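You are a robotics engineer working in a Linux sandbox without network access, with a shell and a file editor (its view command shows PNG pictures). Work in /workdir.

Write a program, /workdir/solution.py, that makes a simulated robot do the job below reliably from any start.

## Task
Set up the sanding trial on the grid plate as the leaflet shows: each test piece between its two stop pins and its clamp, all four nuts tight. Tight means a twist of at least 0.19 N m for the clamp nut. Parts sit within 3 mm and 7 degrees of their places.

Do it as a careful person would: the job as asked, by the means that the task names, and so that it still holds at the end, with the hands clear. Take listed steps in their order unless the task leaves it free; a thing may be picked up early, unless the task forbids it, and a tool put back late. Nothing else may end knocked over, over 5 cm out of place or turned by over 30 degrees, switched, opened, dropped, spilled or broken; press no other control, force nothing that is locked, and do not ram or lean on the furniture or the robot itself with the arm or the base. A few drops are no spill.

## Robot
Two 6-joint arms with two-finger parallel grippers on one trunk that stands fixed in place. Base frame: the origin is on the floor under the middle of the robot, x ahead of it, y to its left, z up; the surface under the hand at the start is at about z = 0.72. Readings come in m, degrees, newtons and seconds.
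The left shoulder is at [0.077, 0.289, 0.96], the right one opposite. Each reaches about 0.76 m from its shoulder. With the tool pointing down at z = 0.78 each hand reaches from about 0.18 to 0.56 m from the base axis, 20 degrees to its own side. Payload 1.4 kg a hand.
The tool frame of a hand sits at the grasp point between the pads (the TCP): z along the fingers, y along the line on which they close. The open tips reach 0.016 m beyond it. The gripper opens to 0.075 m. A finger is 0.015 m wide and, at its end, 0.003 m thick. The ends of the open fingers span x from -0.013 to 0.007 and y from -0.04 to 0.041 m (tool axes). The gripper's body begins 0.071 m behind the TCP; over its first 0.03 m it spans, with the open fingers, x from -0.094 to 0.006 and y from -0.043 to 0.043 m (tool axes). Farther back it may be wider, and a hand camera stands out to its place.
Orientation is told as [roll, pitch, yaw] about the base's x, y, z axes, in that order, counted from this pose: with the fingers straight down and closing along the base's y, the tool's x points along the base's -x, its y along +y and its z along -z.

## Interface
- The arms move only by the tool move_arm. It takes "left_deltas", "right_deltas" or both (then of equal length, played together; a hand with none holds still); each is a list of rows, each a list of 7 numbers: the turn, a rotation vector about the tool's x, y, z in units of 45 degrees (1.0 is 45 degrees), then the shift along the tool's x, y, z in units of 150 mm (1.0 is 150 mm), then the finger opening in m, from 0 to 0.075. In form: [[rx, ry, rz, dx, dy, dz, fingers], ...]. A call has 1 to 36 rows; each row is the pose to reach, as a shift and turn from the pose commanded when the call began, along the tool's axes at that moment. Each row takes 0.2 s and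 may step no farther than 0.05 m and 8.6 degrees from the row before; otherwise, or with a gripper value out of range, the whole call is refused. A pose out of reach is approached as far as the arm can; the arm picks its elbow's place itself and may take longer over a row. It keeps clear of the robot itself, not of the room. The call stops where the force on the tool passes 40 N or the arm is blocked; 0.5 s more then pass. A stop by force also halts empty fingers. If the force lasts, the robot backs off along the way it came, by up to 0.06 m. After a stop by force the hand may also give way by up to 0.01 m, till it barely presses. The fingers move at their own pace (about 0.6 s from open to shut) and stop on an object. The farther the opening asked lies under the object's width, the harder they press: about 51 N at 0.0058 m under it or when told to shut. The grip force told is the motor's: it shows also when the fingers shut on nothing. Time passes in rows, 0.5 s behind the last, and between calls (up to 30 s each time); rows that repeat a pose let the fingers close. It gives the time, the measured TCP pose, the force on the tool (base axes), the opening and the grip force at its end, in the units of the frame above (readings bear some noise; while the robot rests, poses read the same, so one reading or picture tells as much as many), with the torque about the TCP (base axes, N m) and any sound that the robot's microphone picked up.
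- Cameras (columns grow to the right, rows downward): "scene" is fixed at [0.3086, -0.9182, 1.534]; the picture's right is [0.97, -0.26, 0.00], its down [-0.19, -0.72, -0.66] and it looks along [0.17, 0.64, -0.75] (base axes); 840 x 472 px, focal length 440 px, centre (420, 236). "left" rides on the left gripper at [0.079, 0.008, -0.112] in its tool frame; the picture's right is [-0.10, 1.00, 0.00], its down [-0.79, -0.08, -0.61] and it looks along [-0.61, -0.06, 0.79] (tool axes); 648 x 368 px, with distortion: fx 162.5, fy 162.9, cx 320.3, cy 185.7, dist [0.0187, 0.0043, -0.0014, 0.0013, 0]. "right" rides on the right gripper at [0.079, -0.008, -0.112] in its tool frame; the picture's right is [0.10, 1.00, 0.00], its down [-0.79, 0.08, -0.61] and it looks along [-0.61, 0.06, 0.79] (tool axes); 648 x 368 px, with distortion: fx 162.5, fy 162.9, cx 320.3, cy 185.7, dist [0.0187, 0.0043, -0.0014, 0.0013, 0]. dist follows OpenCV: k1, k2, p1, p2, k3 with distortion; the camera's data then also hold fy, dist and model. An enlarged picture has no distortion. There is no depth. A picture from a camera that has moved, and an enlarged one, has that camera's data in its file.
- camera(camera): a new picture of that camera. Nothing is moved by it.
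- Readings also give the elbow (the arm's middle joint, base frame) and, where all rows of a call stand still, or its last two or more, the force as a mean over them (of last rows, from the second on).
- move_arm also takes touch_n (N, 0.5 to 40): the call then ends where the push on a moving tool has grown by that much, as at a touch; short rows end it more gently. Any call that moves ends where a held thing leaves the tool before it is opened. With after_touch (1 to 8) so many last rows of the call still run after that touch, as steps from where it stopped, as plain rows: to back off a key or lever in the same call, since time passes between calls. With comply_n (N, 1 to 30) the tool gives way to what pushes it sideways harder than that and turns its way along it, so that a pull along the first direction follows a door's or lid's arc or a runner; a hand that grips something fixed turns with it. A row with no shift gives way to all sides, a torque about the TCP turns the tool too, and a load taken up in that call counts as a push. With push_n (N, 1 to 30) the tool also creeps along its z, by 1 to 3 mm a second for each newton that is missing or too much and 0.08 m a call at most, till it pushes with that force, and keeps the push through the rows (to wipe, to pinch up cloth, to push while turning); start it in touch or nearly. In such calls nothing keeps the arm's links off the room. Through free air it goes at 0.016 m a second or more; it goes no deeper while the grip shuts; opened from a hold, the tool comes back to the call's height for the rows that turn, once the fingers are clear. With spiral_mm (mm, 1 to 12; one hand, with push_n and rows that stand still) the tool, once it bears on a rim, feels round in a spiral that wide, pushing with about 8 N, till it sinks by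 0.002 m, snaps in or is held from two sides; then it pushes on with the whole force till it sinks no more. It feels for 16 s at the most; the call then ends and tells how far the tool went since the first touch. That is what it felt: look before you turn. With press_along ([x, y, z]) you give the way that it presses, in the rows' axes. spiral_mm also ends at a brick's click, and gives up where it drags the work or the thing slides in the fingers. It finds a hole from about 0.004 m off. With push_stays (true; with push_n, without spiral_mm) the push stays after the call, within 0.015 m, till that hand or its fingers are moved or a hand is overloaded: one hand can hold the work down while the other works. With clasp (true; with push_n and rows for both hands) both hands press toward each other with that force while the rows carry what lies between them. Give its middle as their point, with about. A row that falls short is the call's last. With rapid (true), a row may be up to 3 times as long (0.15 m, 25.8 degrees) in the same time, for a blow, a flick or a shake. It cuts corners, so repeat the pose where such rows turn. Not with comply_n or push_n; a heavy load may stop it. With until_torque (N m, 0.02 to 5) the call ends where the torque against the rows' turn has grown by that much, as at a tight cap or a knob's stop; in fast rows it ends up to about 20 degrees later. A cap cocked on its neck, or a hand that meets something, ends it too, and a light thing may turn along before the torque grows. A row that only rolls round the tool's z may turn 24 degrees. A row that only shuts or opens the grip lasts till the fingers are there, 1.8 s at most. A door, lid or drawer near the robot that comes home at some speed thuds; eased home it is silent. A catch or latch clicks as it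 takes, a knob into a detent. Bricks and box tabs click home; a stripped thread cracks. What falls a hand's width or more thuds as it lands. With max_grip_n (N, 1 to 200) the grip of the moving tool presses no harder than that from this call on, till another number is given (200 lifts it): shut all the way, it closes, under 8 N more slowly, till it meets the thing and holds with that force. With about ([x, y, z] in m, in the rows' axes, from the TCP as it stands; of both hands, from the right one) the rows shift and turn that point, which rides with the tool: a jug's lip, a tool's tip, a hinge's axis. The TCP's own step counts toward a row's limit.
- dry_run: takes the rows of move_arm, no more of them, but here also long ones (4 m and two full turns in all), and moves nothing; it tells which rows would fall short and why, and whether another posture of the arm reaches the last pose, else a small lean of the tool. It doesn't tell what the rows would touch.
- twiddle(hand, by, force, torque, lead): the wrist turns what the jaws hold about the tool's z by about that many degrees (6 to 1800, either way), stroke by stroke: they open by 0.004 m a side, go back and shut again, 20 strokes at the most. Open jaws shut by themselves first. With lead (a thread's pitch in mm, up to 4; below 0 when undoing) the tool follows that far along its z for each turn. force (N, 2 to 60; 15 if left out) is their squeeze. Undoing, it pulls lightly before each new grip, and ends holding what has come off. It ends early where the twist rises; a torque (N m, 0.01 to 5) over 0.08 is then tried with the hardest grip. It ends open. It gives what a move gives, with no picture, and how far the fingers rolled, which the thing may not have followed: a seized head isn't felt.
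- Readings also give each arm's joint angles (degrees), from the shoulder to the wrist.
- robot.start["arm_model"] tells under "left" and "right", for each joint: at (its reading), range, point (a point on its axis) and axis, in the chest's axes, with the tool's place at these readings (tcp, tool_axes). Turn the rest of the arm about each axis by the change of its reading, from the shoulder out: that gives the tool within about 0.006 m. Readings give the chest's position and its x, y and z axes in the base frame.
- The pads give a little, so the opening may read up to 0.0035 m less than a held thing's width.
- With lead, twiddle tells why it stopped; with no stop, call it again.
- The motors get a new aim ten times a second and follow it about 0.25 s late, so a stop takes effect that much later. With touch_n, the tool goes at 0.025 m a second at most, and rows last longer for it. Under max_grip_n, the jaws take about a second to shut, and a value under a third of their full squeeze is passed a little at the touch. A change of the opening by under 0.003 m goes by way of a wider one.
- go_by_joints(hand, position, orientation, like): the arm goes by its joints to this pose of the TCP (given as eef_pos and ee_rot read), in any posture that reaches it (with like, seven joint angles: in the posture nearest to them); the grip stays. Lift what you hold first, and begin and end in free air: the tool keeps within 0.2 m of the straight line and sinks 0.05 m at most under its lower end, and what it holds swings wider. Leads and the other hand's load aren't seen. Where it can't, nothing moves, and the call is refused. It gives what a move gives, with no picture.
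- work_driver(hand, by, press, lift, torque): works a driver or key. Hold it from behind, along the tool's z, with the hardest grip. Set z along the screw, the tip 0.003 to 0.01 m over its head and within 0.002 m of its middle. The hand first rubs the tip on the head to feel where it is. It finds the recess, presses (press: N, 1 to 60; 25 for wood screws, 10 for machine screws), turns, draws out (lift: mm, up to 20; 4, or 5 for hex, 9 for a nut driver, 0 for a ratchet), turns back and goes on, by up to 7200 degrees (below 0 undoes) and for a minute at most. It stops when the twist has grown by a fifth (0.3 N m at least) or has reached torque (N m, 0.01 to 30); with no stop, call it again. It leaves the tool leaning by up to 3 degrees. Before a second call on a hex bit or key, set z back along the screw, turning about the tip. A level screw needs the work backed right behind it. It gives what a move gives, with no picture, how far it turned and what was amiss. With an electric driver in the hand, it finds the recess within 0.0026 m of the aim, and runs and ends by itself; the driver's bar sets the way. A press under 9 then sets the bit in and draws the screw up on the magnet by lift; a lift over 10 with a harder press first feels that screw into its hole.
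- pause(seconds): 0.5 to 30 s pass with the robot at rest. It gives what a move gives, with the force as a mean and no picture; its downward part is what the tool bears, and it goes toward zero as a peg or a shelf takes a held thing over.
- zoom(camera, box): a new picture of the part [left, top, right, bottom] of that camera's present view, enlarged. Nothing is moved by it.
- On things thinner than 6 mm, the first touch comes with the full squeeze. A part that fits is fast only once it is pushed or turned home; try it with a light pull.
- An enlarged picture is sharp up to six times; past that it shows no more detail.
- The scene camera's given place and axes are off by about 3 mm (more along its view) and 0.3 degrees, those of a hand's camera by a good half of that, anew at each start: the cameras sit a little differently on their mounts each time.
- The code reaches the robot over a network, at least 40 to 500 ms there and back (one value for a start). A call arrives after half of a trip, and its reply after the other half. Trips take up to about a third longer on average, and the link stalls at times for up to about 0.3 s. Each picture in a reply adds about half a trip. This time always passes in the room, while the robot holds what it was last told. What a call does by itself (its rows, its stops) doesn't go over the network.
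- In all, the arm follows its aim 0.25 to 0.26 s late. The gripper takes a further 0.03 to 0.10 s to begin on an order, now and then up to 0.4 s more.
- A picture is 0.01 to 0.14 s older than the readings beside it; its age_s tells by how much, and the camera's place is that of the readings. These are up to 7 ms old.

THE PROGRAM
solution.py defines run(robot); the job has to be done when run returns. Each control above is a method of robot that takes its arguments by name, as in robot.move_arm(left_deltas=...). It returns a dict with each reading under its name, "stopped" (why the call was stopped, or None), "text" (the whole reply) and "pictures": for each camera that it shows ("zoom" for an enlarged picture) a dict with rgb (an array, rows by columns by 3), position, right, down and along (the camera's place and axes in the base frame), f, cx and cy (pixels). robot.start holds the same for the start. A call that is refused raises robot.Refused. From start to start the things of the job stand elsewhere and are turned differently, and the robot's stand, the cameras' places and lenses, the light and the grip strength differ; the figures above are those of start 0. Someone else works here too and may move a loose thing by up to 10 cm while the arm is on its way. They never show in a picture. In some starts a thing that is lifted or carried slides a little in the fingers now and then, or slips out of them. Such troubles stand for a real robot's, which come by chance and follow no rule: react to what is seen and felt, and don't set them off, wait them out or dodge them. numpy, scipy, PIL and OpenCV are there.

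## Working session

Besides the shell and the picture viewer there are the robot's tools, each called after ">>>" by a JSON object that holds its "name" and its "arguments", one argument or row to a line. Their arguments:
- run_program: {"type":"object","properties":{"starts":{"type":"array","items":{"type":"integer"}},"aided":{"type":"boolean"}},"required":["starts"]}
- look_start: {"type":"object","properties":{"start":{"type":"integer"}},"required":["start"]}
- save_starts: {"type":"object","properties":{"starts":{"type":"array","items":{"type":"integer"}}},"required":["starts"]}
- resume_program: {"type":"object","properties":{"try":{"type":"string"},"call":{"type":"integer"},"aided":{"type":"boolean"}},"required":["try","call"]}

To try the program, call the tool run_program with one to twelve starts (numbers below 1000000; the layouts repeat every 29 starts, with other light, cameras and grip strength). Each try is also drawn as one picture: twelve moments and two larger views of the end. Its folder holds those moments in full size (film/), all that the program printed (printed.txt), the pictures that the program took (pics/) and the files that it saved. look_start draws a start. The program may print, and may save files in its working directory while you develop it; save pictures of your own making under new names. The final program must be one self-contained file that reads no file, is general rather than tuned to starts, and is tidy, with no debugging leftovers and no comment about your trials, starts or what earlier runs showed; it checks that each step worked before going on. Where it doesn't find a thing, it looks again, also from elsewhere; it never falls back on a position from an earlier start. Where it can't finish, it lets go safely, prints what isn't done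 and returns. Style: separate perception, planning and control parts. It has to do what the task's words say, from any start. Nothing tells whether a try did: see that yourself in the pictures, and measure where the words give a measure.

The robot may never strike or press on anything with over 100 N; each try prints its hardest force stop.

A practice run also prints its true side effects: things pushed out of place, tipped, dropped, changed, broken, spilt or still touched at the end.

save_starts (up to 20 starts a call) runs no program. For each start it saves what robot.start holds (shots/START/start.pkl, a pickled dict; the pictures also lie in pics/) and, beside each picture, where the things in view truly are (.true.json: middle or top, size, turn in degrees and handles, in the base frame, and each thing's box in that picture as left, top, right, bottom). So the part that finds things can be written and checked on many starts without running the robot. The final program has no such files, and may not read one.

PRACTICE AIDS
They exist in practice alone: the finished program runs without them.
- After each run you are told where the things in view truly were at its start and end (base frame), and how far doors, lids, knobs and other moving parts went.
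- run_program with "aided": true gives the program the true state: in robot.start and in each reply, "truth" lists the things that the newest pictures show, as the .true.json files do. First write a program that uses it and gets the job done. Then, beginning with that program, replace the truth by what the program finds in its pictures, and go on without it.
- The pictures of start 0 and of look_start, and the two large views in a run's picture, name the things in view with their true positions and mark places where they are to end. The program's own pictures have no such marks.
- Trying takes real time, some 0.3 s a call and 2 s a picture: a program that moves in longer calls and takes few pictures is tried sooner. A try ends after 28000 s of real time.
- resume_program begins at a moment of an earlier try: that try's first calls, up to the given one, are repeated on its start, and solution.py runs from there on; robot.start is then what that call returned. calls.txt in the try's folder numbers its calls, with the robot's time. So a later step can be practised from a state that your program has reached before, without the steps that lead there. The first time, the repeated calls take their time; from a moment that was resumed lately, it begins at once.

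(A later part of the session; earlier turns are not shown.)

```bash
cd /workdir && cat src/5_control.py
```

```text
# ======================================================================================
# Control
# ======================================================================================

class Trouble(Exception):
    """A step did not work out."""


class Moved(Trouble):
    """A thing is not where it was last seen."""


class Missing(Trouble):
    """A thing is nowhere to be found."""


class Lost(Trouble):
    """A thing has got away, near the pose that it last had."""

    def __init__(self, thing, how):
        super().__init__(f"the {thing.kind.name} {how}")
        self.thing = thing


class Arm:
    """One arm with its gripper and camera. Poses are true poses in the plate's frame."""

    def __init__(self, robot, side):
        start = robot.start
        self.robot, self.side = robot, side
        self.chain = Chain(start["arm_model"][side], frame(start["chest position"], np.array(start["chest axes"]).T))
        self.outward = 1 if side == "left" else -1
        self.grip = OPEN
        self.held = self.hold = self.calibration = None     # hold is the tool's pose in the held thing's frame
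        self._note(start)
        self.calibration = Calibration(self.chain, np.eye(4), self.angles)
        self.drive = Drive(self.chain, self.read)
        picture = start["pictures"][side]
        self.gains = colour_cast(picture["rgb"])
        self.wide = View(picture, self.gains)
        self.mount = inv(self.read) @ self.wide.pose
        self.mounted = self.ready = self.parked = False

    # ---- readings

    def _note(self, reply):
        side = self.side
        turn = Rotation.from_euler("xyz", reply[side + "_ee_rot"], degrees=True).as_matrix()
        self.read = frame(reply[side + "_eef_pos"], turn @ tool_axes(0, 0))
        self.opening = reply[side + "_opening"]
        self.force, self.torque = np.array(reply[side + "_force"]), np.array(reply[side + "_wrist_torque"])
        self.angles = self.chain.solve(self.read)
        if self.calibration:
            self.calibration.follow(self.angles)
        if self.held:
            self.held.pose = self.pose @ inv(self.hold)
        return reply

    @property
    def pose(self):
        return self.calibration.true_pose(self.read)

    @property
    def load(self):
        """The corners of the held thing in the tool's frame."""
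        return apply(inv(self.hold), self.held.kind.corners) if self.held else np.zeros((0, 3))

    def in_base(self, x, y, z, yaw=0, tilt=0):
        return inv(self.calibration.plate) @ frame((x, y, z), tool_axes(yaw * DEG, tilt * DEG))

    @property
    def shoulder(self):
        return apply(inv(self.calibration.plate), self.chain.shoulder)

    def facing(self, point, turn, tilt):
        """The tool at a point, with the camera looking away from the shoulder but for a turn."""
        x, y, _ = point - self.shoulder
        return frame(point, tool_axes(np.arctan2(y, x) + turn, tilt))

    def is_easy(self, tools):
        return ((self.chain.margin(self.calibration.rough_angles(tools)) > 7 * DEG)
                & (self.chain.room(self.calibration.plate @ tools) > 5 * MM))

    # ---- moving

    def _rows(self, base, poses):
        rows, last = [], np.zeros(3)
        for step in inv(base) @ np.array(poses):
            turn = rotvec(step)
            long_way = turn * (1 - 2 * np.pi / max(np.linalg.norm(turn), 1e-9))
            last = min(turn, long_way, key=lambda way: np.linalg.norm(way - last))
            rows.append([*(last / (45 * DEG)).tolist(), *(step[:3, 3] / 0.15).tolist(), float(self.grip)])
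        return rows

    def _send(self, aims, **options):
        """Sends the motors through these aims, in rows that are short enough."""
        starts = [self.drive.aim] + aims[:-1]
        aims = [row for start, end in zip(starts, aims) for row in self._line(start, end, 0.048, 8.3 * DEG)]
        self.parked = False
        while aims:
            batch, aims = aims[:36], aims[36:]
            rows = self._rows(self.drive.aim, batch)
            reply = self._note(self.robot.move_arm(**{self.side + "_deltas": rows}, **options))
            self.drive.aim = batch[-1]
            stop = reply["stopped"] or ""
            if stop:
                self.drive.aim = self.read
            if self.held and ("left the tool" in stop or self.opening < 3 * MM):
                thing, self.held = self.held, None
                self.let_go()
                raise Lost(thing, "slipped out of the fingers")
            if "torque grew" in stop:
                return
            if stop:
                raise Trouble(f"the {self.side} arm was {stop}")
            if any("out of reach" in key for key in reply):
                self.drive.revise(self.angles, self.calibration.load, 1.0)
                raise Trouble(f"the {self.side} arm fell short")

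    def _line(self, start, end, step, turn=7.6 * DEG):
        twist = twist_between(start, end, start[:3, 3])
        count = int(np.ceil(max(np.linalg.norm(twist[:3]) / step, np.linalg.norm(twist[3:]) / turn, 1e-6)))
        return [nudge(twist * (k + 1) / count, start[:3, 3]) @ start for k in range(count)]

    def _swing(self, start, angles, end, end_angles):
        """Read poses along a joint motion, kept off the robot's body and with the lowest point on a straight ramp."""
        shares = np.linspace(0, 1, 121)
        poses = [self.chain.forward(angles + share * (end_angles - angles))[0] for share in shares]
        heights = np.linspace(lowest(start, self.load), lowest(end, self.load), len(shares))
        rooms = np.minimum(self.chain.room(start) + 0.15 * shares, self.chain.room(end) + 0.15 * (1 - shares))
        path = [start]
        for k, (share, pose) in enumerate(zip(shares, poses)):
            pose[2, 3] += heights[k] - lowest(pose, self.load)
            pose[0, 3] += 1.3 * max(0, min(rooms[k], 30 * MM) - self.chain.room(pose))
            gap = twist_between(path[-1], pose, path[-1][:3, 3])
            pace = 0.5 if len(path) == 1 or share > 0.93 else 1.0
            if k and (np.linalg.norm(gap[:3]) > 0.04 * pace or np.linalg.norm(gap[3:]) > 7.5 * DEG * pace):
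                path.append(poses[k - 1])
        return path[1:] + self._line(path[-1], end, 0.04)

    def _path(self, goals, step):
        """Read poses through the goals: straight to near ones, by the joints to far ones."""
        poses, last, angles = [], self.read, self.angles
        for goal in goals:
            found = self.calibration.reading_for(goal)
            if found is None:
                raise Trouble(f"the {self.side} hand cannot reach {np.round(goal[:3, 3], 3)}")
            read, next_angles = found
            far = distance(last, read) > 0.06 or np.abs(next_angles - angles)[[0, 5]].max() > 25 * DEG
            poses += self._swing(last, angles, read, next_angles) if far else self._line(last, read, step)
            last, angles = read, next_angles
        return poses

    def move(self, *goals, grip=None, step=0.015, touching=False, **options):
        """Goes through the goals. With touching, something may hold the hand back on the way."""
        self.grip = self.grip if grip is None else grip
        start, poses = self.read, self._path(goals, step)
        self._send(self.drive.aims(self.angles, poses + poses[-1:], self.calibration.load), **options)
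        if not touching:
            way, miss = (np.linalg.norm((pose - poses[-1])[:3, 3]) for pose in (start, self.read))
            self.drive.revise(self.angles, self.calibration.load, min(1.0, 0.4 + way / 0.2 + (miss / (5 * MM)) ** 2))
        dbg("         move miss", tw(twist_between(poses[-1], self.read, poses[-1][:3, 3])), "way", round(np.linalg.norm((start - poses[-1])[:3, 3]) / MM), self.force)

    def settle(self, goal, within):
        """Goes to a near goal, and tries again while the joints' friction keeps the hand off it."""
        for _ in range(4):
            self.move(goal, step=6 * MM)
            dbg("      settle", tw(twist_between(self.pose, goal, self.pose[:3, 3])), self.force)
            if np.linalg.norm((self.pose - goal)[:3, 3]) < within:
                break

    def raised(self, pose):
        return shifted(pose, z=max(0, TRAVEL - lowest(pose, self.load)))

    def rise(self):
        if lowest(self.pose, self.load) < TRAVEL - 8 * MM:
            self.move(shifted(self.pose, z=8 * MM), self.raised(self.pose), step=8 * MM)

    def travel(self, goal, grip=None):
        """Rises clear of everything and goes to the goal, or to a clear height above it."""
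        self.rise()
        self.move(self.raised(goal), grip=grip)

    def can_reach(self, *goals):
        """Asks the robot whether the arm gets through these poses without meeting itself."""
        try:
            poses = self._path(goals, 0.1)
        except Trouble:
            return False
        poses = poses[::-1][::int(np.ceil(len(poses) / 36))][::-1]
        try:
            reply = self.robot.dry_run(**{self.side + "_deltas": self._rows(self.drive.aim, poses)})
        except self.robot.Refused:
            return True
        return not any("fall short" in key for key in reply)

    def park(self):
        if not self.parked:
            self.travel(self.in_base(0.24, 0.54 * self.outward, 0.9, 35 * self.outward))
            self.parked = True

        self.grip = opening
        self._send([self.drive.aim] * 2)

    def take(self, thing, hold):
        self.held, self.hold, self.calibration.load = thing, hold, thing.kind.mass
        thing.pose = self.pose @ inv(hold)

    def let_go(self, room=10 * MM):
        """Stops pushing and carrying first, so that the arm does not spring away as the fingers open."""
        self.calibration.load = 0.0
        if self.held:
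            self.held, self.drive.sides = None, np.zeros(6)
            self._send(self.drive.aims(self.angles, [self.read] * 2, 0.0))
        if self.grip == 0:
            self.set_grip(min(OPEN, self.opening + room))

    # ---- looking

    def look(self, at=None, zoom=1.0):
        """A picture from the hand camera, enlarged about a point if asked."""
        self.wide.pose = self.pose @ self.mount
        if zoom > 1:
            size = np.array(self.wide.hidden.shape[::-1])
            half = size / zoom / 2
            middle = np.clip(self.wide.pixels(at), half, size - half)
            corners = np.round(np.r_[middle - half, middle + half]).astype(int).tolist()
            picture = self.robot.zoom(camera=self.side, box=corners)["pictures"]["zoom"]
        else:
            picture = self.robot.camera(camera=self.side)["pictures"][self.side]
        view = View(picture, self.gains)
        view.pose = self.pose @ self.mount
        body = box(100, 130, -100, -58) + (-0.044, 0, 0)
        view.hide([apply(self.pose, solid) for solid in finger_solids(self.opening) + [body]])
        return view

    def look_closely(self, thing):
        """An enlarged picture that a thing fills well, with some room around it."""
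        self.wide.pose = self.pose @ self.mount
        pixels = self.wide.pixels(thing.corners)
        extent = np.ptp(pixels, axis=0) + 0.03 * self.wide.scale(thing.middle)
        return self.look(thing.middle, min(6.0, (self.wide.hidden.shape[::-1] / extent).min()))

    def fix_mount(self):
        """Finds how the camera sits on the hand from the outline of the fingers, unless that is known."""
        if self.mounted:
            return
        tool = self.pose
        view = self.look(tool[:3, 3], 2.2)
        view.hidden[:] = 0
        view.hide([apply(tool, box(120, 160, -100, -45) + (-0.05, 0, 0))])
        fingers = [apply(tool, solid) for solid in finger_solids(self.opening)]
        prior = np.diag([3 * MM] * 3 + [0.2 * DEG] * 3) ** 2
        fit = fit_solids(view, [(fingers, "shade")], 5 * MM, prior, view.pose[:3, 3])
        if fit.edges > 0.5:
            self.mount, self.mounted = inv(tool) @ inv(nudge(fit.twist, view.pose[:3, 3])) @ view.pose, True
        dbg("   mount", pp(self.mount), round(fit.edges, 2))

    def fix_on_plate(self, view, bench):
        """Corrects the hand's pose by what the picture shows of the plate."""
        pivot = self.pose[:3, 3]
        things = bench.studs + bench.placed + bench.loose + [self.held] * bool(self.held)
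        fit = fit_plate(view, things, [t for t in bench.placed if t.kind is CLAMP], self.calibration.doubt(), pivot)
        dbg("      plate", tw(fit.twist), "sd", tw(np.sqrt(np.diag(fit.spread)))[:3], round(fit.edges, 2), fit.spots)
        if fit.spots < 5 and not (self.ready and fit.edges > 0.5 and surface_at(pivot) > TABLE):
            return False
        self.calibration.learn(self.read, inv(nudge(fit.twist, pivot)) @ self.pose, fit.spread)
        view.pose = self.pose @ self.mount
        if self.held:
            self.held.pose = self.pose @ inv(self.hold)
        return True
```

```bash
cd /workdir && cat src/6_job.py
```

```text
# ======================================================================================
# The job
# ======================================================================================

THREAD_LEAD = 1.25 * MM
SLACK_TORQUE, TIGHT_TORQUE = 0.1, 0.33      # N m beyond what the wrist reads while a nut runs free

# Where the hands look from, in the base frame: x, y, z, yaw and tilt.
LOOKOUTS = {
    "right": [(0.32, -0.22, 0.96, 0, 10), (0.30, -0.50, 0.96, -10, 5), (0.46, -0.50, 0.96, -10, 20),
              (0.32, -0.68, 0.96, -30, 15), (0.48, -0.25, 0.96, 0, 20), (0.26, -0.36, 0.93, 0, -15)],
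    "left": [(0.32, 0.04, 0.96, -25, 15), (0.30, 0.22, 0.96, 0, 5), (0.48, 0.10, 0.96, -20, 25),
             (0.42, 0.34, 0.96, 0, 15), (0.26, 0.12, 0.93, -20, -15)],
}
KINDS = (RACK, PIN, CLAMP, NUT) + PIECES


class Job:
    def __init__(self, robot):
        self.robot = robot
        self.right, self.left = self.arms = [Arm(robot, "right"), Arm(robot, "left")]
        self.bench = Bench()
        self.steps = leaflet_steps()
        self.done = {}
        self.started = []       # the nut that is on a stud but not yet tight

    # ---- getting to know the bench

    def use(self, arm):
        """Clears the way for an arm."""
        for other in self.arms:
            if other is not arm:
                other.park()

    def prepare(self, arm):
        """Finds the plate and teaches the arm how its readings relate to it."""
        self.use(arm)
        for spot in LOOKOUTS[arm.side]:
            arm.calibration = Calibration(arm.chain, np.eye(4), arm.angles)
            arm.move(arm.in_base(*spot), grip=OPEN)
            arm.fix_mount()
            plate = find_plate(arm.look())
            if plate is not None and self.calibrate(arm, plate):
                return
        raise Trouble("the grid plate was not found")

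    def calibrate(self, arm, plate):
        """Shows the plate to an arm's camera from several postures; tells whether its holes were made out."""
        dbg("   plate at", pp(plate))
        arm.calibration = Calibration(arm.chain, plate, arm.angles)
        for x, y, z, turn, tilt in ((0, 0.12, 0.12, 0, 10), (0.02, 0.1, 0.08, 85, 0), (0.04, 0.08, 0.08, 0, 35),
                                    (0.02, 0.1, 0.07, -85, 0), (-0.03, 0.13, 0.07, 0, -15)):
            goal = arm.facing((x, y * arm.outward, z), turn * DEG, tilt * DEG)
            if arm.calibration.reading_for(goal):
                arm.travel(goal)
                arm.ready |= arm.fix_on_plate(arm.look(), self.bench)
                arm.fix_mount()
        return arm.ready

    def glance(self, arm, kinds=KINDS):
        """Takes a wide picture, to correct the hand's pose and to see what lies around."""
        view = arm.look()
        arm.fix_on_plate(view, self.bench)
        if kinds:
            self.bench.notice(view.without([arm.held] * bool(arm.held)), kinds)

    def survey(self, arm, enough, least=0):
        """Looks around from one place after another until enough() holds."""
        for count, spot in enumerate(LOOKOUTS[arm.side]):
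            if count >= least and enough():
                break
            self.use(arm)
            arm.travel(arm.in_base(*spot), grip=OPEN)
            self.glance(arm)
        for t in self.bench.loose: dbg("   knows", t.kind.name, pp(arm.calibration.plate @ frame(t.middle, t.pose[:3, :3])), round(t.score, 2))

    def look_over(self, point):
        """Brings one camera after another to where it sees a point well, and yields its arm."""
        for turn, height in ((0, 0.07), (60, 0.09), (-60, 0.09)):
            for arm in sorted(self.arms, key=lambda arm: np.linalg.norm(arm.shoulder - point) - 0.1 * (not arm.parked)):
                goals = [arm.facing((*point[:2], height), turn * DEG, tilt * DEG) for tilt in (0, 20, 40, -20)]
                goals = [goal for goal in goals if arm.is_easy(goal)]
                if goals:
                    self.use(arm)
                    arm.travel(goals[0], grip=OPEN)
                    yield arm
                    break

    def look_for(self, lost):
        """Looks for a thing that has got away, around where it last was."""
        self.bench.fallen.add(lost.kind)
        for arm in self.look_over(lost.middle):
            self.glance(arm)
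            for t in self.bench.of_kind(lost.kind): dbg("   knows", t.kind.name, pp(frame(t.middle, t.pose[:3, :3])), round(t.score, 2))
            if len(self.bench.of_kind(lost.kind)) >= self.wanted(lost.kind):
                break

    def wanted(self, kind):
        return sum(step.kind is kind for step in self.steps if step not in self.done)

    def find(self, kind, goal):
        """The loose things of a kind: fallen ones first, then the handiest."""
        for _ in range(2):
            for arm in self.arms[::-1] if kind in PIECES else self.arms:
                if not self.bench.of_kind(kind):
                    self.survey(arm, lambda: self.bench.of_kind(kind))
            if self.bench.of_kind(kind) and kind in PIECES:
                return [max(self.bench.of_kind(kind), key=lambda thing: thing.score)]
            if self.bench.of_kind(kind):
                return sorted(self.bench.of_kind(kind), key=lambda thing: np.linalg.norm(thing.middle - self.right.shoulder)
                              + 0.3 * distance(thing.pose, goal) + thing.upright)
            self.bench.fallen.add(kind)
        raise Missing(f"no loose {kind.name} was found")

    # ---- taking and carrying

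    def spot(self, arm, thing, height):
        """Measures a thing that lies before the hand at about this height."""
        view = self.bench.clear_view(arm.look_closely(thing), thing)
        start = Thing(thing.kind, slid(thing.pose, view.pose, height), seated=thing.seated)
        seen = max((refine_resting(view, start, reach * MM) for reach in (3, 7)), key=lambda t: t.score)
        dbg("      spot", tw(twist_between(thing.pose, seen.pose, thing.middle)), round(seen.score, 2), "z", round(seen.pose[2, 3] / MM, 1))
        if seen.score < 0.55:
            self.bench.loose.remove(thing)
            raise Moved(f"the {thing.kind.name} is not where it was seen")
        thing.pose = seen.pose

    def pick(self, arm, thing, grasp):
        planned = Thing(thing.kind, thing.pose)
        arm.travel(thing.pose @ grasp.tool, grip=grasp.opening)
        self.glance(arm)
        if (thing not in self.bench.loose or not same_place(thing, planned) or abs(thing.turned_from(planned.pose)) > 15 * DEG
                or clearance((thing.pose @ grasp.tool)[None], grasp.opening, self.bench.around(thing))[0] < -1 * MM):
            raise Moved(f"the {thing.kind.name} is not where it was seen")
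        height = thing.pose[2, 3]
        self.spot(arm, thing, height)
        goal = thing.pose @ grasp.tool
        arm.move(shifted(goal, z=thing.corners[:, 2].max() + 5 * MM - lowest(goal)))
        self.spot(arm, thing, height)
        arm.settle(thing.pose @ grasp.tool, 1.5 * MM)
        self.spot(arm, thing, height)
        before = inv(thing.pose) @ arm.pose
        arm.set_grip(0)
        dbg("      closed", arm.opening, arm.force)
        self.bench.loose.remove(thing)
        if abs(arm.opening - grasp.width) > 6 * MM:
            arm.set_grip(grasp.opening)
            raise Lost(thing, "was missed by the fingers")
        arm.take(thing, before @ frame((0, apply(inv(before), thing.kind.middle)[1], 0)))
        self.check_hold(arm)
        thing.seated = False
        arm.move(shifted(arm.pose, z=15 * MM), arm.raised(arm.pose), step=5 * MM)
        dbg("      lifted", arm.opening, arm.force)

    def check_hold(self, arm):
        """Measures how the thing sits in the fingers, where it may have slid."""
        thing = arm.held
        view, swivel = arm.look_closely(thing), 4.0 if thing.kind is CLAMP else 1.0
        seen = refine(view, thing, (1.0, 0.7, 0.7, 1.0, 0.7, swivel), 4 * MM, arm.pose[:3, :3])
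        dbg("      hold", tw(twist_between(inv(arm.hold), inv(arm.pose) @ seen.pose, apply(inv(arm.pose), thing.middle))), round(seen.score, 2))
        if seen.score < 0.6:
            slid_on = refine(view, thing, (2.5, 0.7, 4.0, 1.5, 8.0, swivel), 8 * MM, arm.pose[:3, :3])
            dbg("      hold2", tw(twist_between(inv(arm.hold), inv(arm.pose) @ slid_on.pose, apply(inv(arm.pose), thing.middle))), round(slid_on.score, 2))
            if slid_on.score > seen.score + 0.15 and np.linalg.norm(slid_on.middle - thing.middle) < 10 * MM:
                seen = slid_on
        if seen.score > 0.5:
            arm.take(thing, inv(seen.pose) @ arm.pose)

    def choose_leg(self, things, goal, whim):
        """The easiest first leg, on the way of one of the things to the goal, that the robot says it can make."""
        blocked = []
        for leg in (leg for thing in things for leg in plan_legs(self.arms, self.bench, thing, goal, whim)):
            arm, start, end = leg.arm, leg.thing.pose @ leg.grasp.tool, leg.place @ leg.grasp.tool
            if any(arm is other and np.allclose(pose, tool, atol=0.02) for other, pose in blocked for tool in (start, end)):
                continue
            self.use(arm)
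            arm.rise()
            dbg(*DEBUG["quiet"])
            if not arm.can_reach(arm.raised(start), shifted(start, x=-8 * MM, z=-8 * MM)):
                blocked.append((arm, start))
            elif not arm.can_reach(arm.raised(start), arm.raised(end), shifted(end, x=-8 * MM, z=-8 * MM)):
                blocked.append((arm, end))
            else:
                return leg
        self.bench.loose = [thing for thing in self.bench.loose if thing not in things]
        raise Lost(things[0], "lies where no hand can take it")

    def fetch(self, kind, goal, whim):
        """Takes a thing so that it can go to the goal, putting it down to change the grasp if need be."""
        for _ in range(4):
            leg = self.choose_leg(self.find(kind, goal), goal, whim)
            self.pick(leg.arm, leg.thing, leg.grasp)
            if leg.final:
                return leg.arm, leg.place
            self.put_down(leg.arm, leg.place)
        raise Trouble(f"the {kind.name} could not be brought to its place")

    def bring(self, arm, place):
        arm.travel(place @ arm.hold)
        self.glance(arm)
        self.check_hold(arm)

    def put_down(self, arm, place):
        """Puts the held thing on the table."""
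        thing = arm.held
        self.bring(arm, place)
        arm.move(shifted(place, z=7 * MM) @ arm.hold)
        self.sink(arm, place, -4 * MM)
        arm.let_go()
        thing.pose = frame((*thing.pose[:2, 3], place[2, 3]), place[:3, :3])
        self.bench.loose.append(thing)
        arm.rise()

    # ---- fitting

    def line_up(self, arm, place, within):
        """Lowers the held thing to a place in free air, by sight, so that the joints keep moving one way."""
        for count, height in enumerate((7, 3, 0, -0.7, 7, 3, 0, -0.7, 7, 3, 0)):
            arm.move(shifted(place, z=height * MM) @ arm.hold, step=6 * MM)
            self.glance(arm, ())
            miss = twist_between(arm.held.pose, place, place[:3, 3])
            dbg("      line up", height, tw(miss), arm.force)
            if height < 4 and np.linalg.norm(miss[:2]) < within + 0.08 * MM * count and np.linalg.norm(miss[3:]) < 1 * DEG:
                return

    def sink(self, arm, place, height):
        """Lowers the held thing straight down to a height over its place; tells how high it has stayed."""
        arm.move(shifted(arm.pose, z=place[2, 3] + height - arm.held.pose[2, 3]), step=2 * MM, touching=True)
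        dbg("      sink", round(height / MM), tw(twist_between(place, arm.held.pose, place[:3, 3])), arm.force)
        return arm.held.pose[2, 3] - place[2, 3]

    def fit_in(self, arm, place, mouth, is_in):
        """Lowers the held thing into a hole or over a stud, met at the height of mouth, until is_in() holds."""
        self.bring(arm, place)
        for attempt in range(8):
            aside = 0.7 * np.sqrt(attempt) * MM * np.array([np.cos(2.4 * attempt), np.sin(2.4 * attempt)])
            self.line_up(arm, shifted(place, *aside, mouth + 3 * MM), 0.7 * MM)
            if is_in(self.sink(arm, place, mouth - 8 * MM)):
                return
            arm.move(shifted(arm.pose, z=place[2, 3] + mouth + 12 * MM - arm.held.pose[2, 3]), step=5 * MM)
            self.check_hold(arm)
        raise Trouble(f"the {arm.held.kind.name} does not go into its place")

    def slide_home(self, arm, place, mouth):
        self.fit_in(arm, place, mouth, lambda height: height < mouth - 4 * MM
                    and any(self.sink(arm, place, -depth * MM) < 3 * MM for depth in (3, 7)))

    def lay_against_pins(self, arm, place):
        self.bring(arm, place)
        arm.move(shifted(place, x=-5 * MM, z=24 * MM) @ arm.hold)
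        aim = shifted(place, x=-0.3 * MM)
        for attempt in range(5):
            if attempt:
                arm.move(shifted(arm.pose, x=-2 * MM, z=14 * MM), step=5 * MM)
            self.line_up(arm, shifted(aim, x=-1.5 * MM, z=3 * MM), 1.0 * MM)
            arm.move(shifted(aim, z=-2 * MM) @ arm.hold, step=2 * MM, touching=True)
            self.glance(arm, ())
            self.check_hold(arm)
            miss = twist_between(arm.held.pose, place, place[:3, 3])
            dbg("      laid", tw(miss), arm.force)
            if np.linalg.norm(miss[:2]) < 1.3 * MM + 0.15 * MM * attempt:
                break
            aim = shifted(aim, *np.clip(0.5 * miss[:2], -1 * MM, 1 * MM))
        if miss[2] < -1 * MM:
            self.sink(arm, place, -3 * MM)

    def measure(self, arm, kind, place, height=0.0):
        """The thing that is expected at a place, as the camera finds it there."""
        self.glance(arm, ())
        thing = Thing(kind, shifted(place, z=height), seated=kind is PIN)
        view = self.bench.clear_view(arm.look_closely(thing), thing)
        spread = (3, 3, 0.3, 0.1, 0.1, 5) if kind in PIECES else (0.5, 0.5, 3, 0.1, 0.1, 5 if kind is CLAMP else 0.01)
        seen = max((refine(view, thing, spread, reach * MM) for reach in (3, 7)), key=lambda t: t.score)
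        dbg("   measured", kind.name, tw(twist_between(place, seen.pose, place[:3, 3])), round(seen.score, 2))
        return seen

    def accept(self, seen, step, failures):
        """Books a thing as placed if it sits well within the tolerance, else as loose or lost."""
        if seen.score < 0.35:
            raise Lost(seen, "is not to be seen at its place")
        within = min(2.0 + 0.2 * failures, 2.6) * MM
        if np.linalg.norm((seen.pose - step.place)[:3, 3]) > within or abs(seen.turned_from(step.place)) > 4.5 * DEG:
            self.bench.loose.append(seen)
            raise Trouble(f"the {seen.kind.name} does not sit well")
        self.bench.placed.append(seen)
        self.done[step] = seen

    # ---- tightening

    def turns_for(self, arm, place, hold):
        """The turns of a nut, clockwise, that make the longest stroke which the arm can follow."""
        turns = turning_range(arm, place, hold)
        for cut in (0, 2, 3, 4, 5):
            turns = turns[cut:len(turns) - cut]
            tools = [shifted(place, z=5 * MM) @ level(0, 0, 0, turn) @ hold for turn in turns[::3]]
            if len(turns) > 9 and arm.can_reach(arm.raised(tools[0]), *tools):
                dbg("      turns", (turns[[0, -1]] + yaw_of(place @ hold)) / DEG)
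                return turns
        return turns[:0]

    def stroke(self, arm, tools, twists):
        """Turns the held nut through these tool poses; tells whether it has become tight.

        The twists read so far are mostly those of the nut running free, so they tell the wrist's own friction.
        """
        def twist():
            twists.append(arm.torque[2])
            dbg("         twist", round(yaw_of(arm.pose) / DEG), arm.torque, arm.force)
            return twists[-1] - np.median(twists[:12])

        yaws = np.array([yaw_of(tool) for tool in tools])
        ahead = tools[1:]
        while ahead:
            arm.move(ahead.pop(0), touching=True)
            felt = twist()
            if felt > TIGHT_TORQUE:
                return True
            if ahead and felt < SLACK_TORQUE:
                arm.move(*ahead[::-1][::3][::-1], touching=True, until_torque=0.27)
                ahead = tools[max(np.argmin(np.abs(wrap(yaws - yaw_of(arm.pose)))), len(tools) - len(ahead)) + 1:]
                twist()
        return False

    def set_on_stud(self, arm, place):
        """Sets the held nut on its stud and gives it a first turn."""
        mouth = STUD.size[2] - place[2, 3]
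        turns = self.turns_for(arm, place, arm.hold)
        turns = turns if len(turns) else np.zeros(1)
        self.fit_in(arm, place @ level(0, 0, 0, turns[0]), mouth, lambda height: height < mouth - 1.2 * MM)
        low = shifted(place, z=arm.held.pose[2, 3] - place[2, 3] - 3 * MM)
        self.started.append(Thing(NUT, place))
        try:
            self.stroke(arm, [low @ level(0, 0, 0, turn) @ arm.hold for turn in turns], [])
        finally:
            arm.let_go(14 * MM)

    def tighten(self, place):
        """Turns the nut that is on a stud, stroke by stroke, until it is down and tight."""
        for arm, hold in ways_to_turn(self.arms, place):
            self.use(arm)
            turns = self.turns_for(arm, place, hold)
            if len(turns):
                break
        else:
            raise Trouble("no hand has room to turn the nut")
        nut, height, twists = self.started[0], 6 * MM, []
        advance = THREAD_LEAD * (turns[0] - turns[-1]) / (2 * np.pi)

        def tools(height):
            return [shifted(place, z=height) @ level(0, 0, 0, turn) @ hold for turn in turns]

        arm.travel(tools(height)[0], grip=NUT.size[0] + 14 * MM)
        for count in range(int(16 * MM / advance)):
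            seen = self.measure(arm, NUT, place, height)
            if seen.score > 0.35:
                height = max(0, height + (seen.pose[2, 3] - place[2, 3] - height) * (0.6 if count else 1))
            arm.settle(tools(height)[0], 1.2 * MM)
            arm.set_grip(0)
            if abs(arm.opening - NUT.size[0]) > 5 * MM:
                arm.set_grip(NUT.size[0] + 14 * MM)
                raise Lost(self.started.pop(), "has come off its stud")
            arm.take(nut, hold)
            try:
                tight = self.stroke(arm, tools(max(height - 2.5 * MM, -1.5 * MM)), twists)
                dbg("      stroke", tight, round(height / MM, 1), tw(twist_between(place, nut.pose, place[:3, 3]))[:5], arm.force, arm.opening)
            finally:
                arm.let_go(14 * MM)
            if tight and height < 2.5 * MM:
                return arm
            height = max(height - advance, 0)
            arm.move(*tools(height + 3 * MM)[::3][::-1])
        raise Trouble("the nut does not get tight")

    # ---- the steps

    def carry_out(self, step, whim):
        if not self.started:
            arm, place = self.fetch(step.kind, step.place, whim)
            if step.kind is PIN:
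                self.slide_home(arm, place, -PIN.corners[:, 2].min())
            elif step.kind is CLAMP:
                self.slide_home(arm, place, STUD.size[2])
            elif step.kind is NUT:
                self.set_on_stud(arm, place)
            else:
                self.lay_against_pins(arm, place)
        if step.kind is NUT:
            arm, place = self.tighten(step.place), step.place
            self.started.clear()
        arm.let_go()
        arm.rise()
        self.accept(self.measure(arm, step.kind, place), step, whim)

    def free_hands(self):
        """Puts down on the table whatever a hand still holds, and lifts the hands clear."""
        for arm in self.arms:
            arm.rise()
            if arm.held:
                thing = arm.held
                places = free_places(self.bench, thing, thing.pose, round(lean_of(thing.pose) / DEG) * (not thing.upright))
                costs = efforts(arm, self.bench, thing, places, [Grasp(arm.hold, arm.opening)])[:, 0]
                ranked = [places[k] for k in np.argsort(costs + [3 * distance(place, thing.pose) for place in places])]
                self.put_down(arm, next((place for place in ranked[:40] if arm.can_reach(
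                    arm.raised(place @ arm.hold), shifted(place, x=-8 * MM, z=-8 * MM) @ arm.hold)), ranked[0]))

    def attempt(self, step):
        """Carries a step out, starting it anew when it goes wrong."""
        lost, failures = None, 0
        for _ in range(10):
            dbg("STEP", step.kind.name, step.letter)
            try:
                self.free_hands()
                if lost:
                    self.look_for(lost)
                lost = None
                return self.carry_out(step, failures)
            except (Trouble, self.robot.Refused) as trouble:
                dbg("!!", trouble)
                lost, reason = getattr(trouble, "thing", lost), trouble
                failures += not isinstance(trouble, Moved)
                if isinstance(trouble, Missing):
                    break
        raise Trouble(reason)

    def get_ready(self):
        self.prepare(self.left)
        self.survey(self.left, lambda: all(self.bench.of_kind(kind) for kind in PIECES), 3)
        self.prepare(self.right)
        self.survey(self.right, lambda: all(len(self.bench.of_kind(k)) >= self.wanted(k) for k in (PIN, CLAMP, NUT)), 3)

    def do(self):
        self.get_ready()
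        for step in self.steps:
            if step not in self.done:
                self.attempt(step)


def run(robot):
    job = Job(robot)
    for part in (job.do, job.free_hands, lambda: job.use(None)):
        try:
            part()
        except (Trouble, robot.Refused) as trouble:
            print("Stopped:", trouble)
    for step in job.steps:
        if step not in job.done:
            print(f"Not done: {step.kind.name} at {step.letter}")
```

```bash
cd /workdir && cat dev/recorder.py dev/edit.py dev/sum.sh dev/seg.sh; cat dev/plantest.py; cat dev/exp11.py; ls dev runs | tr '\n' ' '
```

```text
# ---- development harness (not part of the final program)
import pickle as _pickle, sys as _sys, traceback as _tb, time as _time
DEBUG = {"log": [], "t": 0.0, "out": _sys.stdout, "n": 0, "snap": None}
RESUME = None
def _pack(o):
    if isinstance(o, dict):
        return {k: (("png", cv2.imencode(".png", v)[1].tobytes()) if k == "rgb" else _pack(v)) for k, v in o.items()}
    return o
class _Pickler(_pickle.Pickler):
    def persistent_id(self, o):
        if isinstance(o, type) and globals().get(o.__name__) is o and o.__module__ == Kind.__module__: return ("class", o.__name__)
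        if isinstance(o, Kind): return ("kind", o.name)
        if type(o).__name__ in ("Recorder", "Replay"): return ("robot", None)
class _Unpickler(_pickle.Unpickler):
    def persistent_load(self, key):
        if key[0] == "class": return globals()[key[1]]
        if key[0] == "kind": return [k for k in globals().values() if isinstance(k, Kind) and k.name == key[1]][0]
        return DEBUG["robot"]
_attempt, _init = Job.attempt, Job.__init__
def _attempt2(self, step, *a):
    if DEBUG["snap"]:
        for arm in self.arms: arm.wide.log = arm.wide.log[:1, :1]
        with open(f"{DEBUG['snap']}/snap_{DEBUG['n']}.pkl", "wb") as f: _Pickler(f).dump(self.__dict__)
    return _attempt(self, step, *a)
Job.attempt = _attempt2
def _init2(self, robot):
    if not RESUME: return _init(self, robot)
    DEBUG["robot"] = robot; DEBUG["n"] = robot.n = RESUME[1]
    self.__dict__.update(_Unpickler(open(f"{RESUME[0]}/snap_{RESUME[1]}.pkl", "rb")).load())
    Job.get_ready = lambda self: None
    for k, v in Bench().__dict__.items(): self.bench.__dict__.setdefault(k, v)
Job.__init__ = _init2
class Recorder:
    def __init__(self, robot):
        self._robot, self.start, self.Refused = robot, robot.start, robot.Refused
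        self._f = open("calls.pkl", "wb"); _pickle.dump(_pack(dict(self.start)), self._f); self.n = 0
    def __getattr__(self, name):
        def call(**kw):
            self.n += 1; DEBUG["n"] = self.n
            try: r = getattr(self._robot, name)(**kw)
            except self.Refused as e:
                _pickle.dump((name, kw, str(e)), self._f); self._f.flush(); dbg("REFUSED", name, e); raise
            DEBUG["t"] = r.get("time_s", DEBUG["t"]); DEBUG["last"] = r
            _pickle.dump((name, kw, _pack(dict(r))), self._f); self._f.flush()
            extra = [l for l in r["text"].split("\n") if name not in ("zoom", "camera") and not any(l.startswith(p) for p in ("left_", "right_", "chest", "time_s", "left joints allow", "right joints allow", "every row is in"))]
            if extra or r["stopped"]: dbg("        >>", name, extra or r["stopped"])
            return r
        return call
def dbg(*a, quiet=None):
    if quiet: DEBUG["quiet"] = quiet; return
    with np.printoptions(precision=2, suppress=True, linewidth=200):
        print(f"#{DEBUG.get('n', 0)} {DEBUG['t']:.0f}s", *a, file=DEBUG["out"], flush=True)
def tw(t): return np.asarray(t)[:6] * [1e3, 1e3, 1e3, 1 / DEG, 1 / DEG, 1 / DEG]
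def pp(T): return np.r_[T[:3, 3] * 1e3, np.round(rotvec(T) / DEG, 1)]
_run = run
def run(robot):
    DEBUG["out"] = open("dbg.txt", "w"); DEBUG["snap"] = "."
    try: _run(Recorder(robot))
    except Exception as e:
        dbg(_tb.format_exc()); print("CRASH", repr(e))
def edit(p, *pairs):
    p = p if p.startswith("/") else "/workdir/" + p
    s = open(p).read()
    for a, b in pairs:
        assert s.count(a) == 1, (p, a, s.count(a))
        s = s.replace(a, b)
    open(p, "w").write(s)
#!/bin/bash
# sum.sh RUN [pattern] : the main events of tries
for d in /workdir/runs/$1*; do echo "== $d"; grep -E "${2:-STEP|!!|Trace|Error|REFUSED|>>}" $d/dbg.txt | sed 's/  */ /g' | cut -c1-${3:-150}; done
seg () 
{ 
    awk -v a=$2 -v b=$3 '{n=substr($1,2)+0} n>=a && n<=b' runs/$1/dbg.txt | grep -vE "${4:-move miss|plate |knows}" | sed 's/  */ /g' | cut -c1-150
}
seg "$@"
"""Offline: does every thing of the known layouts have a plan?"""
import sys; sys.path.insert(0,'/workdir/dev')
from replay import *
import json
m = program(); np.set_printoptions(precision=2, suppress=True, linewidth=200)
from prog import *
class R:
    def __init__(s, start): s.start = start
def world(s):
    start = pickle.load(open(f'/workdir/shots/{s}/start.pkl', 'rb'))
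    job = Job(R(start))
    plate = None
    for c in ('scene', 'left', 'right'):
        pic = start['pictures'][c]
        plate = find_plate(View(pic, colour_cast(pic['rgb'])))
        if plate is not None: break
    if plate is None: return None
    for arm in job.arms: arm.calibration = Calibration(arm.chain, plate, arm.angles)
    T = {}
    for c in ('scene', 'left', 'right'):
        for t in json.load(open(f'/workdir/shots/{s}/pics/000_{c}.true.json'))['things']: T[(t['name'], tuple(t['centre']))] = t
    for t in T.values():
        kind = {'beech': BEECH, 'primed': PRIMED, 'brass': BRASS, 'lacquered': LACQUERED, 'stop': PIN, 'side': CLAMP}[t['name'].split()[0]]
        x, y, z = t['centre']
        if kind is PIN: pose = level(x, y, 0.741)
        else: pose = level(x, y, 0.72, (t['yaw'] + 90) * DEG) @ kind.resting()
        job.bench.loose.append(Thing(kind, inv(plate) @ pose, seated=kind is PIN))
    b = apply(plate, job.bench.spots)
    job.bench.bare[:] = (b[..., 0] > 0.2) & (b[..., 0] < 0.65) & (np.abs(b[..., 1] + 0.2) < 0.55) & ~((job.bench.spots[..., 0] > 0.24) & (np.abs(job.bench.spots[..., 1]) < 0.2))
    return job, plate
if __name__ == "__main__":
  for s in range(15):
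    w = world(s)
    if w is None: print(s, "no plate"); continue
    job, plate = w
    print(s, "plate", m.pp(plate))
    for step in job.steps:
        if step.kind in PIECES or (step.kind is CLAMP):
            thing = job.bench.of_kind(step.kind)[0]
            legs = plan_legs(job.arms, job.bench, thing, step.place, 0)
            leg = next(legs, None)
            q = m.DEBUG.get("quiet")
            if leg is None: print("   ", step.kind.name, step.letter, "NO PLAN")
            elif q[4] > 4 or not leg.final or "v" in sys.argv: print("   ", step.kind.name, step.letter, *q[1:])
            job.bench.loose.remove(thing); job.bench.placed.append(Thing(step.kind, step.place))
        elif step.kind is PIN:
            thing = job.find(PIN, step.place)[0]
            leg = next(plan_legs(job.arms, job.bench, thing, step.place, 0), None); q = m.DEBUG.get("quiet")
            if leg is None: print("   ", step.kind.name, step.letter, "NO PLAN")
            elif q[4] > 4 or not leg.final or "v" in sys.argv: print("   ", step.kind.name, step.letter, *q[1:])
            job.bench.loose.remove(thing); job.bench.placed.append(Thing(step.kind, step.place, seated=True))
        else:
            print("    nut", step.letter, [(arm.side, round(np.arcsin(hold[0, 2]) / DEG), len(turning_range(arm, step.place, hold)) * 5) for arm, hold in ways_to_turn(job.arms, step.place)[:1]], end="\n" if step.letter == "D" else "")

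def run(robot):
    arm = Arm(robot, "right"); rng = np.random.default_rng(1); out = []
    for p, spot in enumerate([(0.33, -0.39, 0.80, 0, 0), (0.57, -0.48, 0.81, -14, 20), (0.45, -0.15, 0.82, 20, 0)]):
        arm.move(arm.in_base(*spot))
        home = arm.drive.aim.copy()
        for mode in ("fast", "slow", "crawl", "dither1", "dither2"):
            for k in range(16):
                goal = shifted(home, *rng.uniform(-4, 4, 3) * MM)
                start = arm.drive.aim; c0, c1 = arm.chain.solve(start), arm.chain.solve(goal); q0 = arm.angles
                aims = arm._line(start, goal, {"fast": 6, "slow": 1.5, "crawl": 0.6}.get(mode, 6) * MM)
                F = Drive.FRICTION + Drive.FRICTION_PER_TORQUE * np.abs(arm.chain.torques(c1, 0))
                if mode == "dither1":
                    aims += [arm.chain.forward(c1 + a * (-1) ** i * F * np.sign(c1 - c0))[0] for i, a in enumerate(np.linspace(2.2, 0.4, 10))]
                if mode == "dither2":
                    aims += [arm.chain.forward(c1 + a * (-1) ** i * F * np.sign(c1 - c0))[0] for i, a in enumerate(np.linspace(1.6, 0.4, 7)) for _ in range(2)]
                arm._send(aims + [goal, goal][:1 + mode.startswith("d")])
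                out.append((p, mode, c0, c1, q0, arm.angles, (arm.read - goal)[:3, 3]))
    _pickle.dump(out, open("exp.pkl", "wb"))
dev: cm1.py cm2.py cm_029_start13.pkl cm_029_start14.pkl cm_029_start3.pkl cm_029_start5.pkl cm_029_start6.pkl cmd.py edit.py ev_022_start12.pkl ev_022_start3.pkl ev_022_start7.pkl ev_025.pkl evcheck.py exp1.py exp10.py exp11.py exp2.py exp3.py exp4.py exp5.py exp6.py exp7.py exp8.py exp9.py extract.py fits.pkl k1.py k2.py k3.py m1.py m10.py m11.py m12.py m2.py m3.py m4.py m5.py m6.py m7.py m8.py m9.py maptest.py moves.py mv1.py mv_029_start13.pkl mv_029_start14.pkl mv_029_start3.pkl mv_029_start5.pkl mv_029_start6.pkl plantest.py plot.py proto.py recorder.py refit.py replay.py seg.sh show.py snap.py sum.sh tune.py util.py v1.py v2.py v3.py v4.py v5.py  runs: 001_start0 003_start12 004_start12 005_start12 006_start0 006_start12 006_start4 007_start0 008_start12 009_start12 009_start3 010_start12 011_start12 012_start12 013_start12 014_start12 015_start12 016_start12 017_start12 018_start3 019_start3 020_start3 021_start3 022_start12 022_start3 022_start7 023_start7 024_start7 025_start7 026_start0 027_start0 028_start12 028_start3 028_start7 029_start12 029_start13 029_start14 029_start3 029_start5 029_start6 030_start5 031_start5 
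```

View /workdir/start0/pics/000_scene.png

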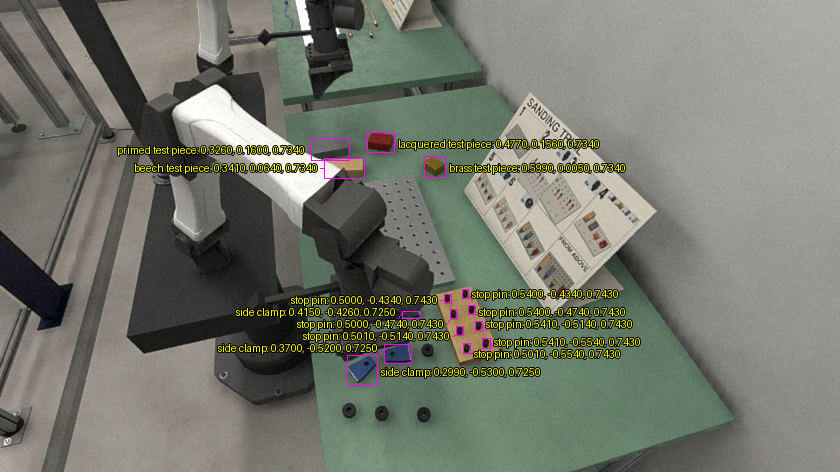

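```bash
cd /workdir && dev/sum.sh 029 '!!|Trace|Error|REFUSED|measured (clamp|.* test)' 130
```

```text
== /workdir/runs/029_start12
#334 406s measured beech test piece [-0.34 -0.06 -0.1 0. -0.05 -0.26] 0.88
#444 514s measured primed test piece [-0.78 0.04 -0.08 -0.02 0.05 0.05] 0.77
#484 564s measured brass test piece [-0.53 -0.32 -0.35 0.03 -0. 0.25] 0.84
#512 595s measured lacquered test piece [ 0.02 0.34 -0.4 -0. -0.1 -0.03] 0.87
#650 753s !! the clamp does not go into its place
#685 802s measured clamp [ 0.29 0.35 -0.97 0.08 -0.14 -0.91] 0.95
#760 894s !! the clamp slipped out of the fingers
#793 936s measured clamp [ 0.4 -0.42 -0.39 -0.06 -0.17 1.45] 0.91
#919 1089s !! the clamp does not go into its place
#1044 1229s !! the clamp does not go into its place
#1152 1352s !! the clamp does not go into its place
#1252 1452s !! the clamp does not go into its place
#1358 1589s !! the clamp does not go into its place
#1445 1680s !! the clamp does not go into its place
#1555 1815s !! the clamp does not go into its place
#1674 1955s !! the clamp does not go into its place
#1807 2116s !! the clamp does not go into its place
#1917 2252s !! the clamp does not go into its place
== /workdir/runs/029_start13
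#436 456s measured beech test piece [ 0.16 0.13 -0.05 0. -0.04 -0.2 ] 0.87
#494 505s measured primed test piece [-1.12 0.84 -0.03 -0.03 0.05 0.07] 0.85
#530 538s measured brass test piece [ 0.44 1.45 -0.17 -0.06 -0.09 0.07] 0.84
#584 588s measured lacquered test piece [-0.37 -0.57 -0.46 0.04 -0.02 -0.1 ] 0.93
#593 603s !! the clamp is not where it was seen
#624 635s measured clamp [ 0.19 0.16 -0.8 0. 0.04 -0.08] 0.87
#653 669s measured clamp [ 0.02 0.28 -0.3 0.02 0.03 0.38] 0.89
#660 676s !! the clamp is not where it was seen
#688 707s measured clamp [ 0.19 0.2 -1.43 -0.05 0.08 1.64] 0.81
#695 713s !! the clamp is not where it was seen
#707 728s !! the clamp is not where it was seen
#719 742s !! the clamp is not where it was seen
#731 757s !! the clamp is not where it was seen
#743 772s !! the clamp is not where it was seen
#755 787s !! the clamp is not where it was seen
#767 802s !! the clamp is not where it was seen
#779 817s !! the clamp is not where it was seen
#791 832s !! the clamp is not where it was seen
#803 846s !! the clamp is not where it was seen
== /workdir/runs/029_start14
#342 388s measured beech test piece [-0.7 0.74 0.07 -0. -0.03 -0.24] 0.98
#386 429s measured primed test piece [ 0.48 0.87 -0.04 -0.01 0.02 0.14] 0.74
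#417 461s measured brass test piece [-1.07 0.25 -0.42 -0. 0.01 0.07] 0.75
#457 501s measured lacquered test piece [ 0.14 0.2 -0.14 -0.01 -0.07 0.55] 0.94
#494 541s measured clamp [ 0.46 -0.41 -0.62 0.14 -0.16 -1.47] 0.95
#525 576s measured clamp [ 0.76 0.23 -0.48 0.13 -0.16 -0.78] 0.95
#540 595s !! the clamp slipped out of the fingers
#684 749s !! the clamp does not go into its place
#698 765s !! the clamp is not where it was seen
#724 793s measured clamp [ 0.92 -0.6 -0.82 0.14 -0.12 -0.96] 0.95
#753 825s measured clamp [ 0.04 -0.39 -0.6 0.2 -0.22 -1.11] 0.94
== /workdir/runs/029_start3
#358 484s measured beech test piece [-2.14 -0.81 0.05 0. 0.02 0.27] 0.91
#358 484s !! the beech test piece does not sit well
#401 530s measured beech test piece [-0.66 -0.53 0.12 0.01 0.03 0.01] 1.0
#448 591s measured primed test piece [-0.88 0.12 -0.15 0. -0. -0.25] 0.82
#512 667s measured brass test piece [ 1.47 0.84 -0.31 -0. -0.01 -0.33] 0.95
#566 732s measured lacquered test piece [-1.05 0.47 -0.36 -0. -0.03 0.02] 0.62
#619 798s measured clamp [ 0.79 -0.01 -0.48 0.07 -0.09 -0.92] 0.94
#646 836s measured clamp [ 0.5 -0.28 -0.72 0.07 -0.15 -1.24] 0.96
#675 876s measured clamp [ 0.79 -0.13 -1.04 0.07 -0.13 -1.81] 0.95
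#721 936s measured clamp [ 0.48 -0.44 -0.26 0.1 -0.16 -0.64] 0.95
== /workdir/runs/029_start5
#235 337s !! the stop pin was missed by the fingers
#352 484s measured beech test piece [-1.56 0.21 0.01 0.01 0.06 0.15] 0.99
#383 527s measured primed test piece [-1.36 -0.53 -0.21 0.01 -0.01 0.1 ] 0.97
#454 617s measured brass test piece [-2.9 -1.89 -0.52 -0.21 0.01 -2.1 ] 0.82
#454 617s !! the brass test piece does not sit well
#483 658s measured brass test piece [-1.22 -0.75 -0.34 0.03 -0.01 0.11] 0.86
#568 775s measured lacquered test piece [-2.47 -0.46 -0.31 0.01 -0.06 -0.06] 0.83
#568 775s !! the lacquered test piece does not sit well
#598 810s measured lacquered test piece [-1.45 -0.05 -0.12 -0. -0. -0.24] 0.82
#625 847s measured clamp [ 0.16 -0.01 -1.11 0.08 -0.17 -1.01] 0.96
#651 885s measured clamp [ 0.5 -0.14 -0.15 0.12 -0.19 -1.26] 0.94
#700 953s !! the clamp slipped out of the fingers
#729 989s measured clamp [ 0.36 -0.32 -1.1 0.05 -0.15 -1.69] 0.89
#757 1026s measured clamp [ 0.38 0.18 -0.52 0.14 -0.18 -1.63] 0.93
== /workdir/runs/029_start6
#349 409s measured beech test piece [ 0.53 1.28 -0.03 -0. 0.03 -0.11] 0.94
#386 451s measured primed test piece [ 0.06 1.24 -0.11 -0.01 0.06 -0.06] 0.83
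#416 482s measured brass test piece [ 0.32 0.2 -0.44 0.01 0.01 -0.11] 0.78
#447 519s measured lacquered test piece [-0.98 -0.88 -0.41 0.02 -0.12 -0.27] 0.8
#488 568s measured clamp [ 0.66 -0.14 -1.71 0.01 0.05 -0.59] 0.77
#517 601s measured clamp [ 0.4 0.05 -0.6 0.08 -0.18 -1.01] 0.97
#571 657s measured clamp [-0.12 0.21 -0.82 -0.04 -0.01 -1.07] 0.88
#653 740s !! the clamp slipped out of the fingers
#656 743s !! the clamp lies where no hand can take it
#658 747s !! the clamp lies where no hand can take it
#660 750s !! the clamp lies where no hand can take it
#662 752s !! the clamp lies where no hand can take it
#664 755s !! the clamp lies where no hand can take it
#666 758s !! the clamp lies where no hand can take it
#668 761s !! the clamp lies where no hand can take it
#670 763s !! the clamp lies where no hand can take it
#672 766s !! the clamp lies where no hand can take it
```

```bash
cd /workdir && grep -n "STEP" runs/029_start3/dbg.txt | tr '\n' ' '; echo; tail -3 runs/029_start3/dbg.txt; cat runs/029_start3/printed.txt | tail -20; ls runs/029_start3 | head -50
```

```text
58:#38 72s STEP stop pin A 128:#91 137s STEP stop pin A 165:#121 176s STEP stop pin B 195:#147 213s STEP stop pin B 250:#189 268s STEP stop pin C 302:#229 320s STEP stop pin C 341:#260 361s STEP stop pin D 386:#296 406s STEP stop pin D 425:#327 446s STEP beech test piece A 462:#358 484s STEP beech test piece A 516:#401 530s STEP primed test piece B 577:#448 591s STEP brass test piece C 659:#512 667s STEP lacquered test piece D 728:#566 732s STEP clamp A 798:#619 798s STEP clamp B 830:#646 836s STEP clamp C 865:#675 876s STEP clamp D 926:#721 936s STEP nut A 1093:#855 1217s STEP nut B 1251:#984 1491s STEP nut C 1417:#1119 1773s STEP nut D 
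#1238 2038s       plate [-0.51  0.22  0.04  0.05  0.11  0.02] sd [0.25 0.2  0.27] 0.64 2
#1239 2038s    measured nut [-0.14 -0.06  0.09  0.   -0.01 -0.  ] 0.5
#1240 2042s          move miss [-0.25 -2.63  0.39 -0.31 -0.19 -0.16] way 268 [ 2.1 -3.3  0.3]
calls.pkl
calls.txt
dbg.txt
film
film.png
pics
printed.txt
snap_1119.pkl
snap_121.pkl
snap_147.pkl
snap_189.pkl
snap_229.pkl
snap_260.pkl
snap_296.pkl
snap_327.pkl
snap_38.pkl
snap_401.pkl
snap_448.pkl
snap_512.pkl
snap_566.pkl
snap_619.pkl
snap_646.pkl
snap_675.pkl
snap_721.pkl
snap_855.pkl
snap_91.pkl
snap_984.pkl
solution.py
```

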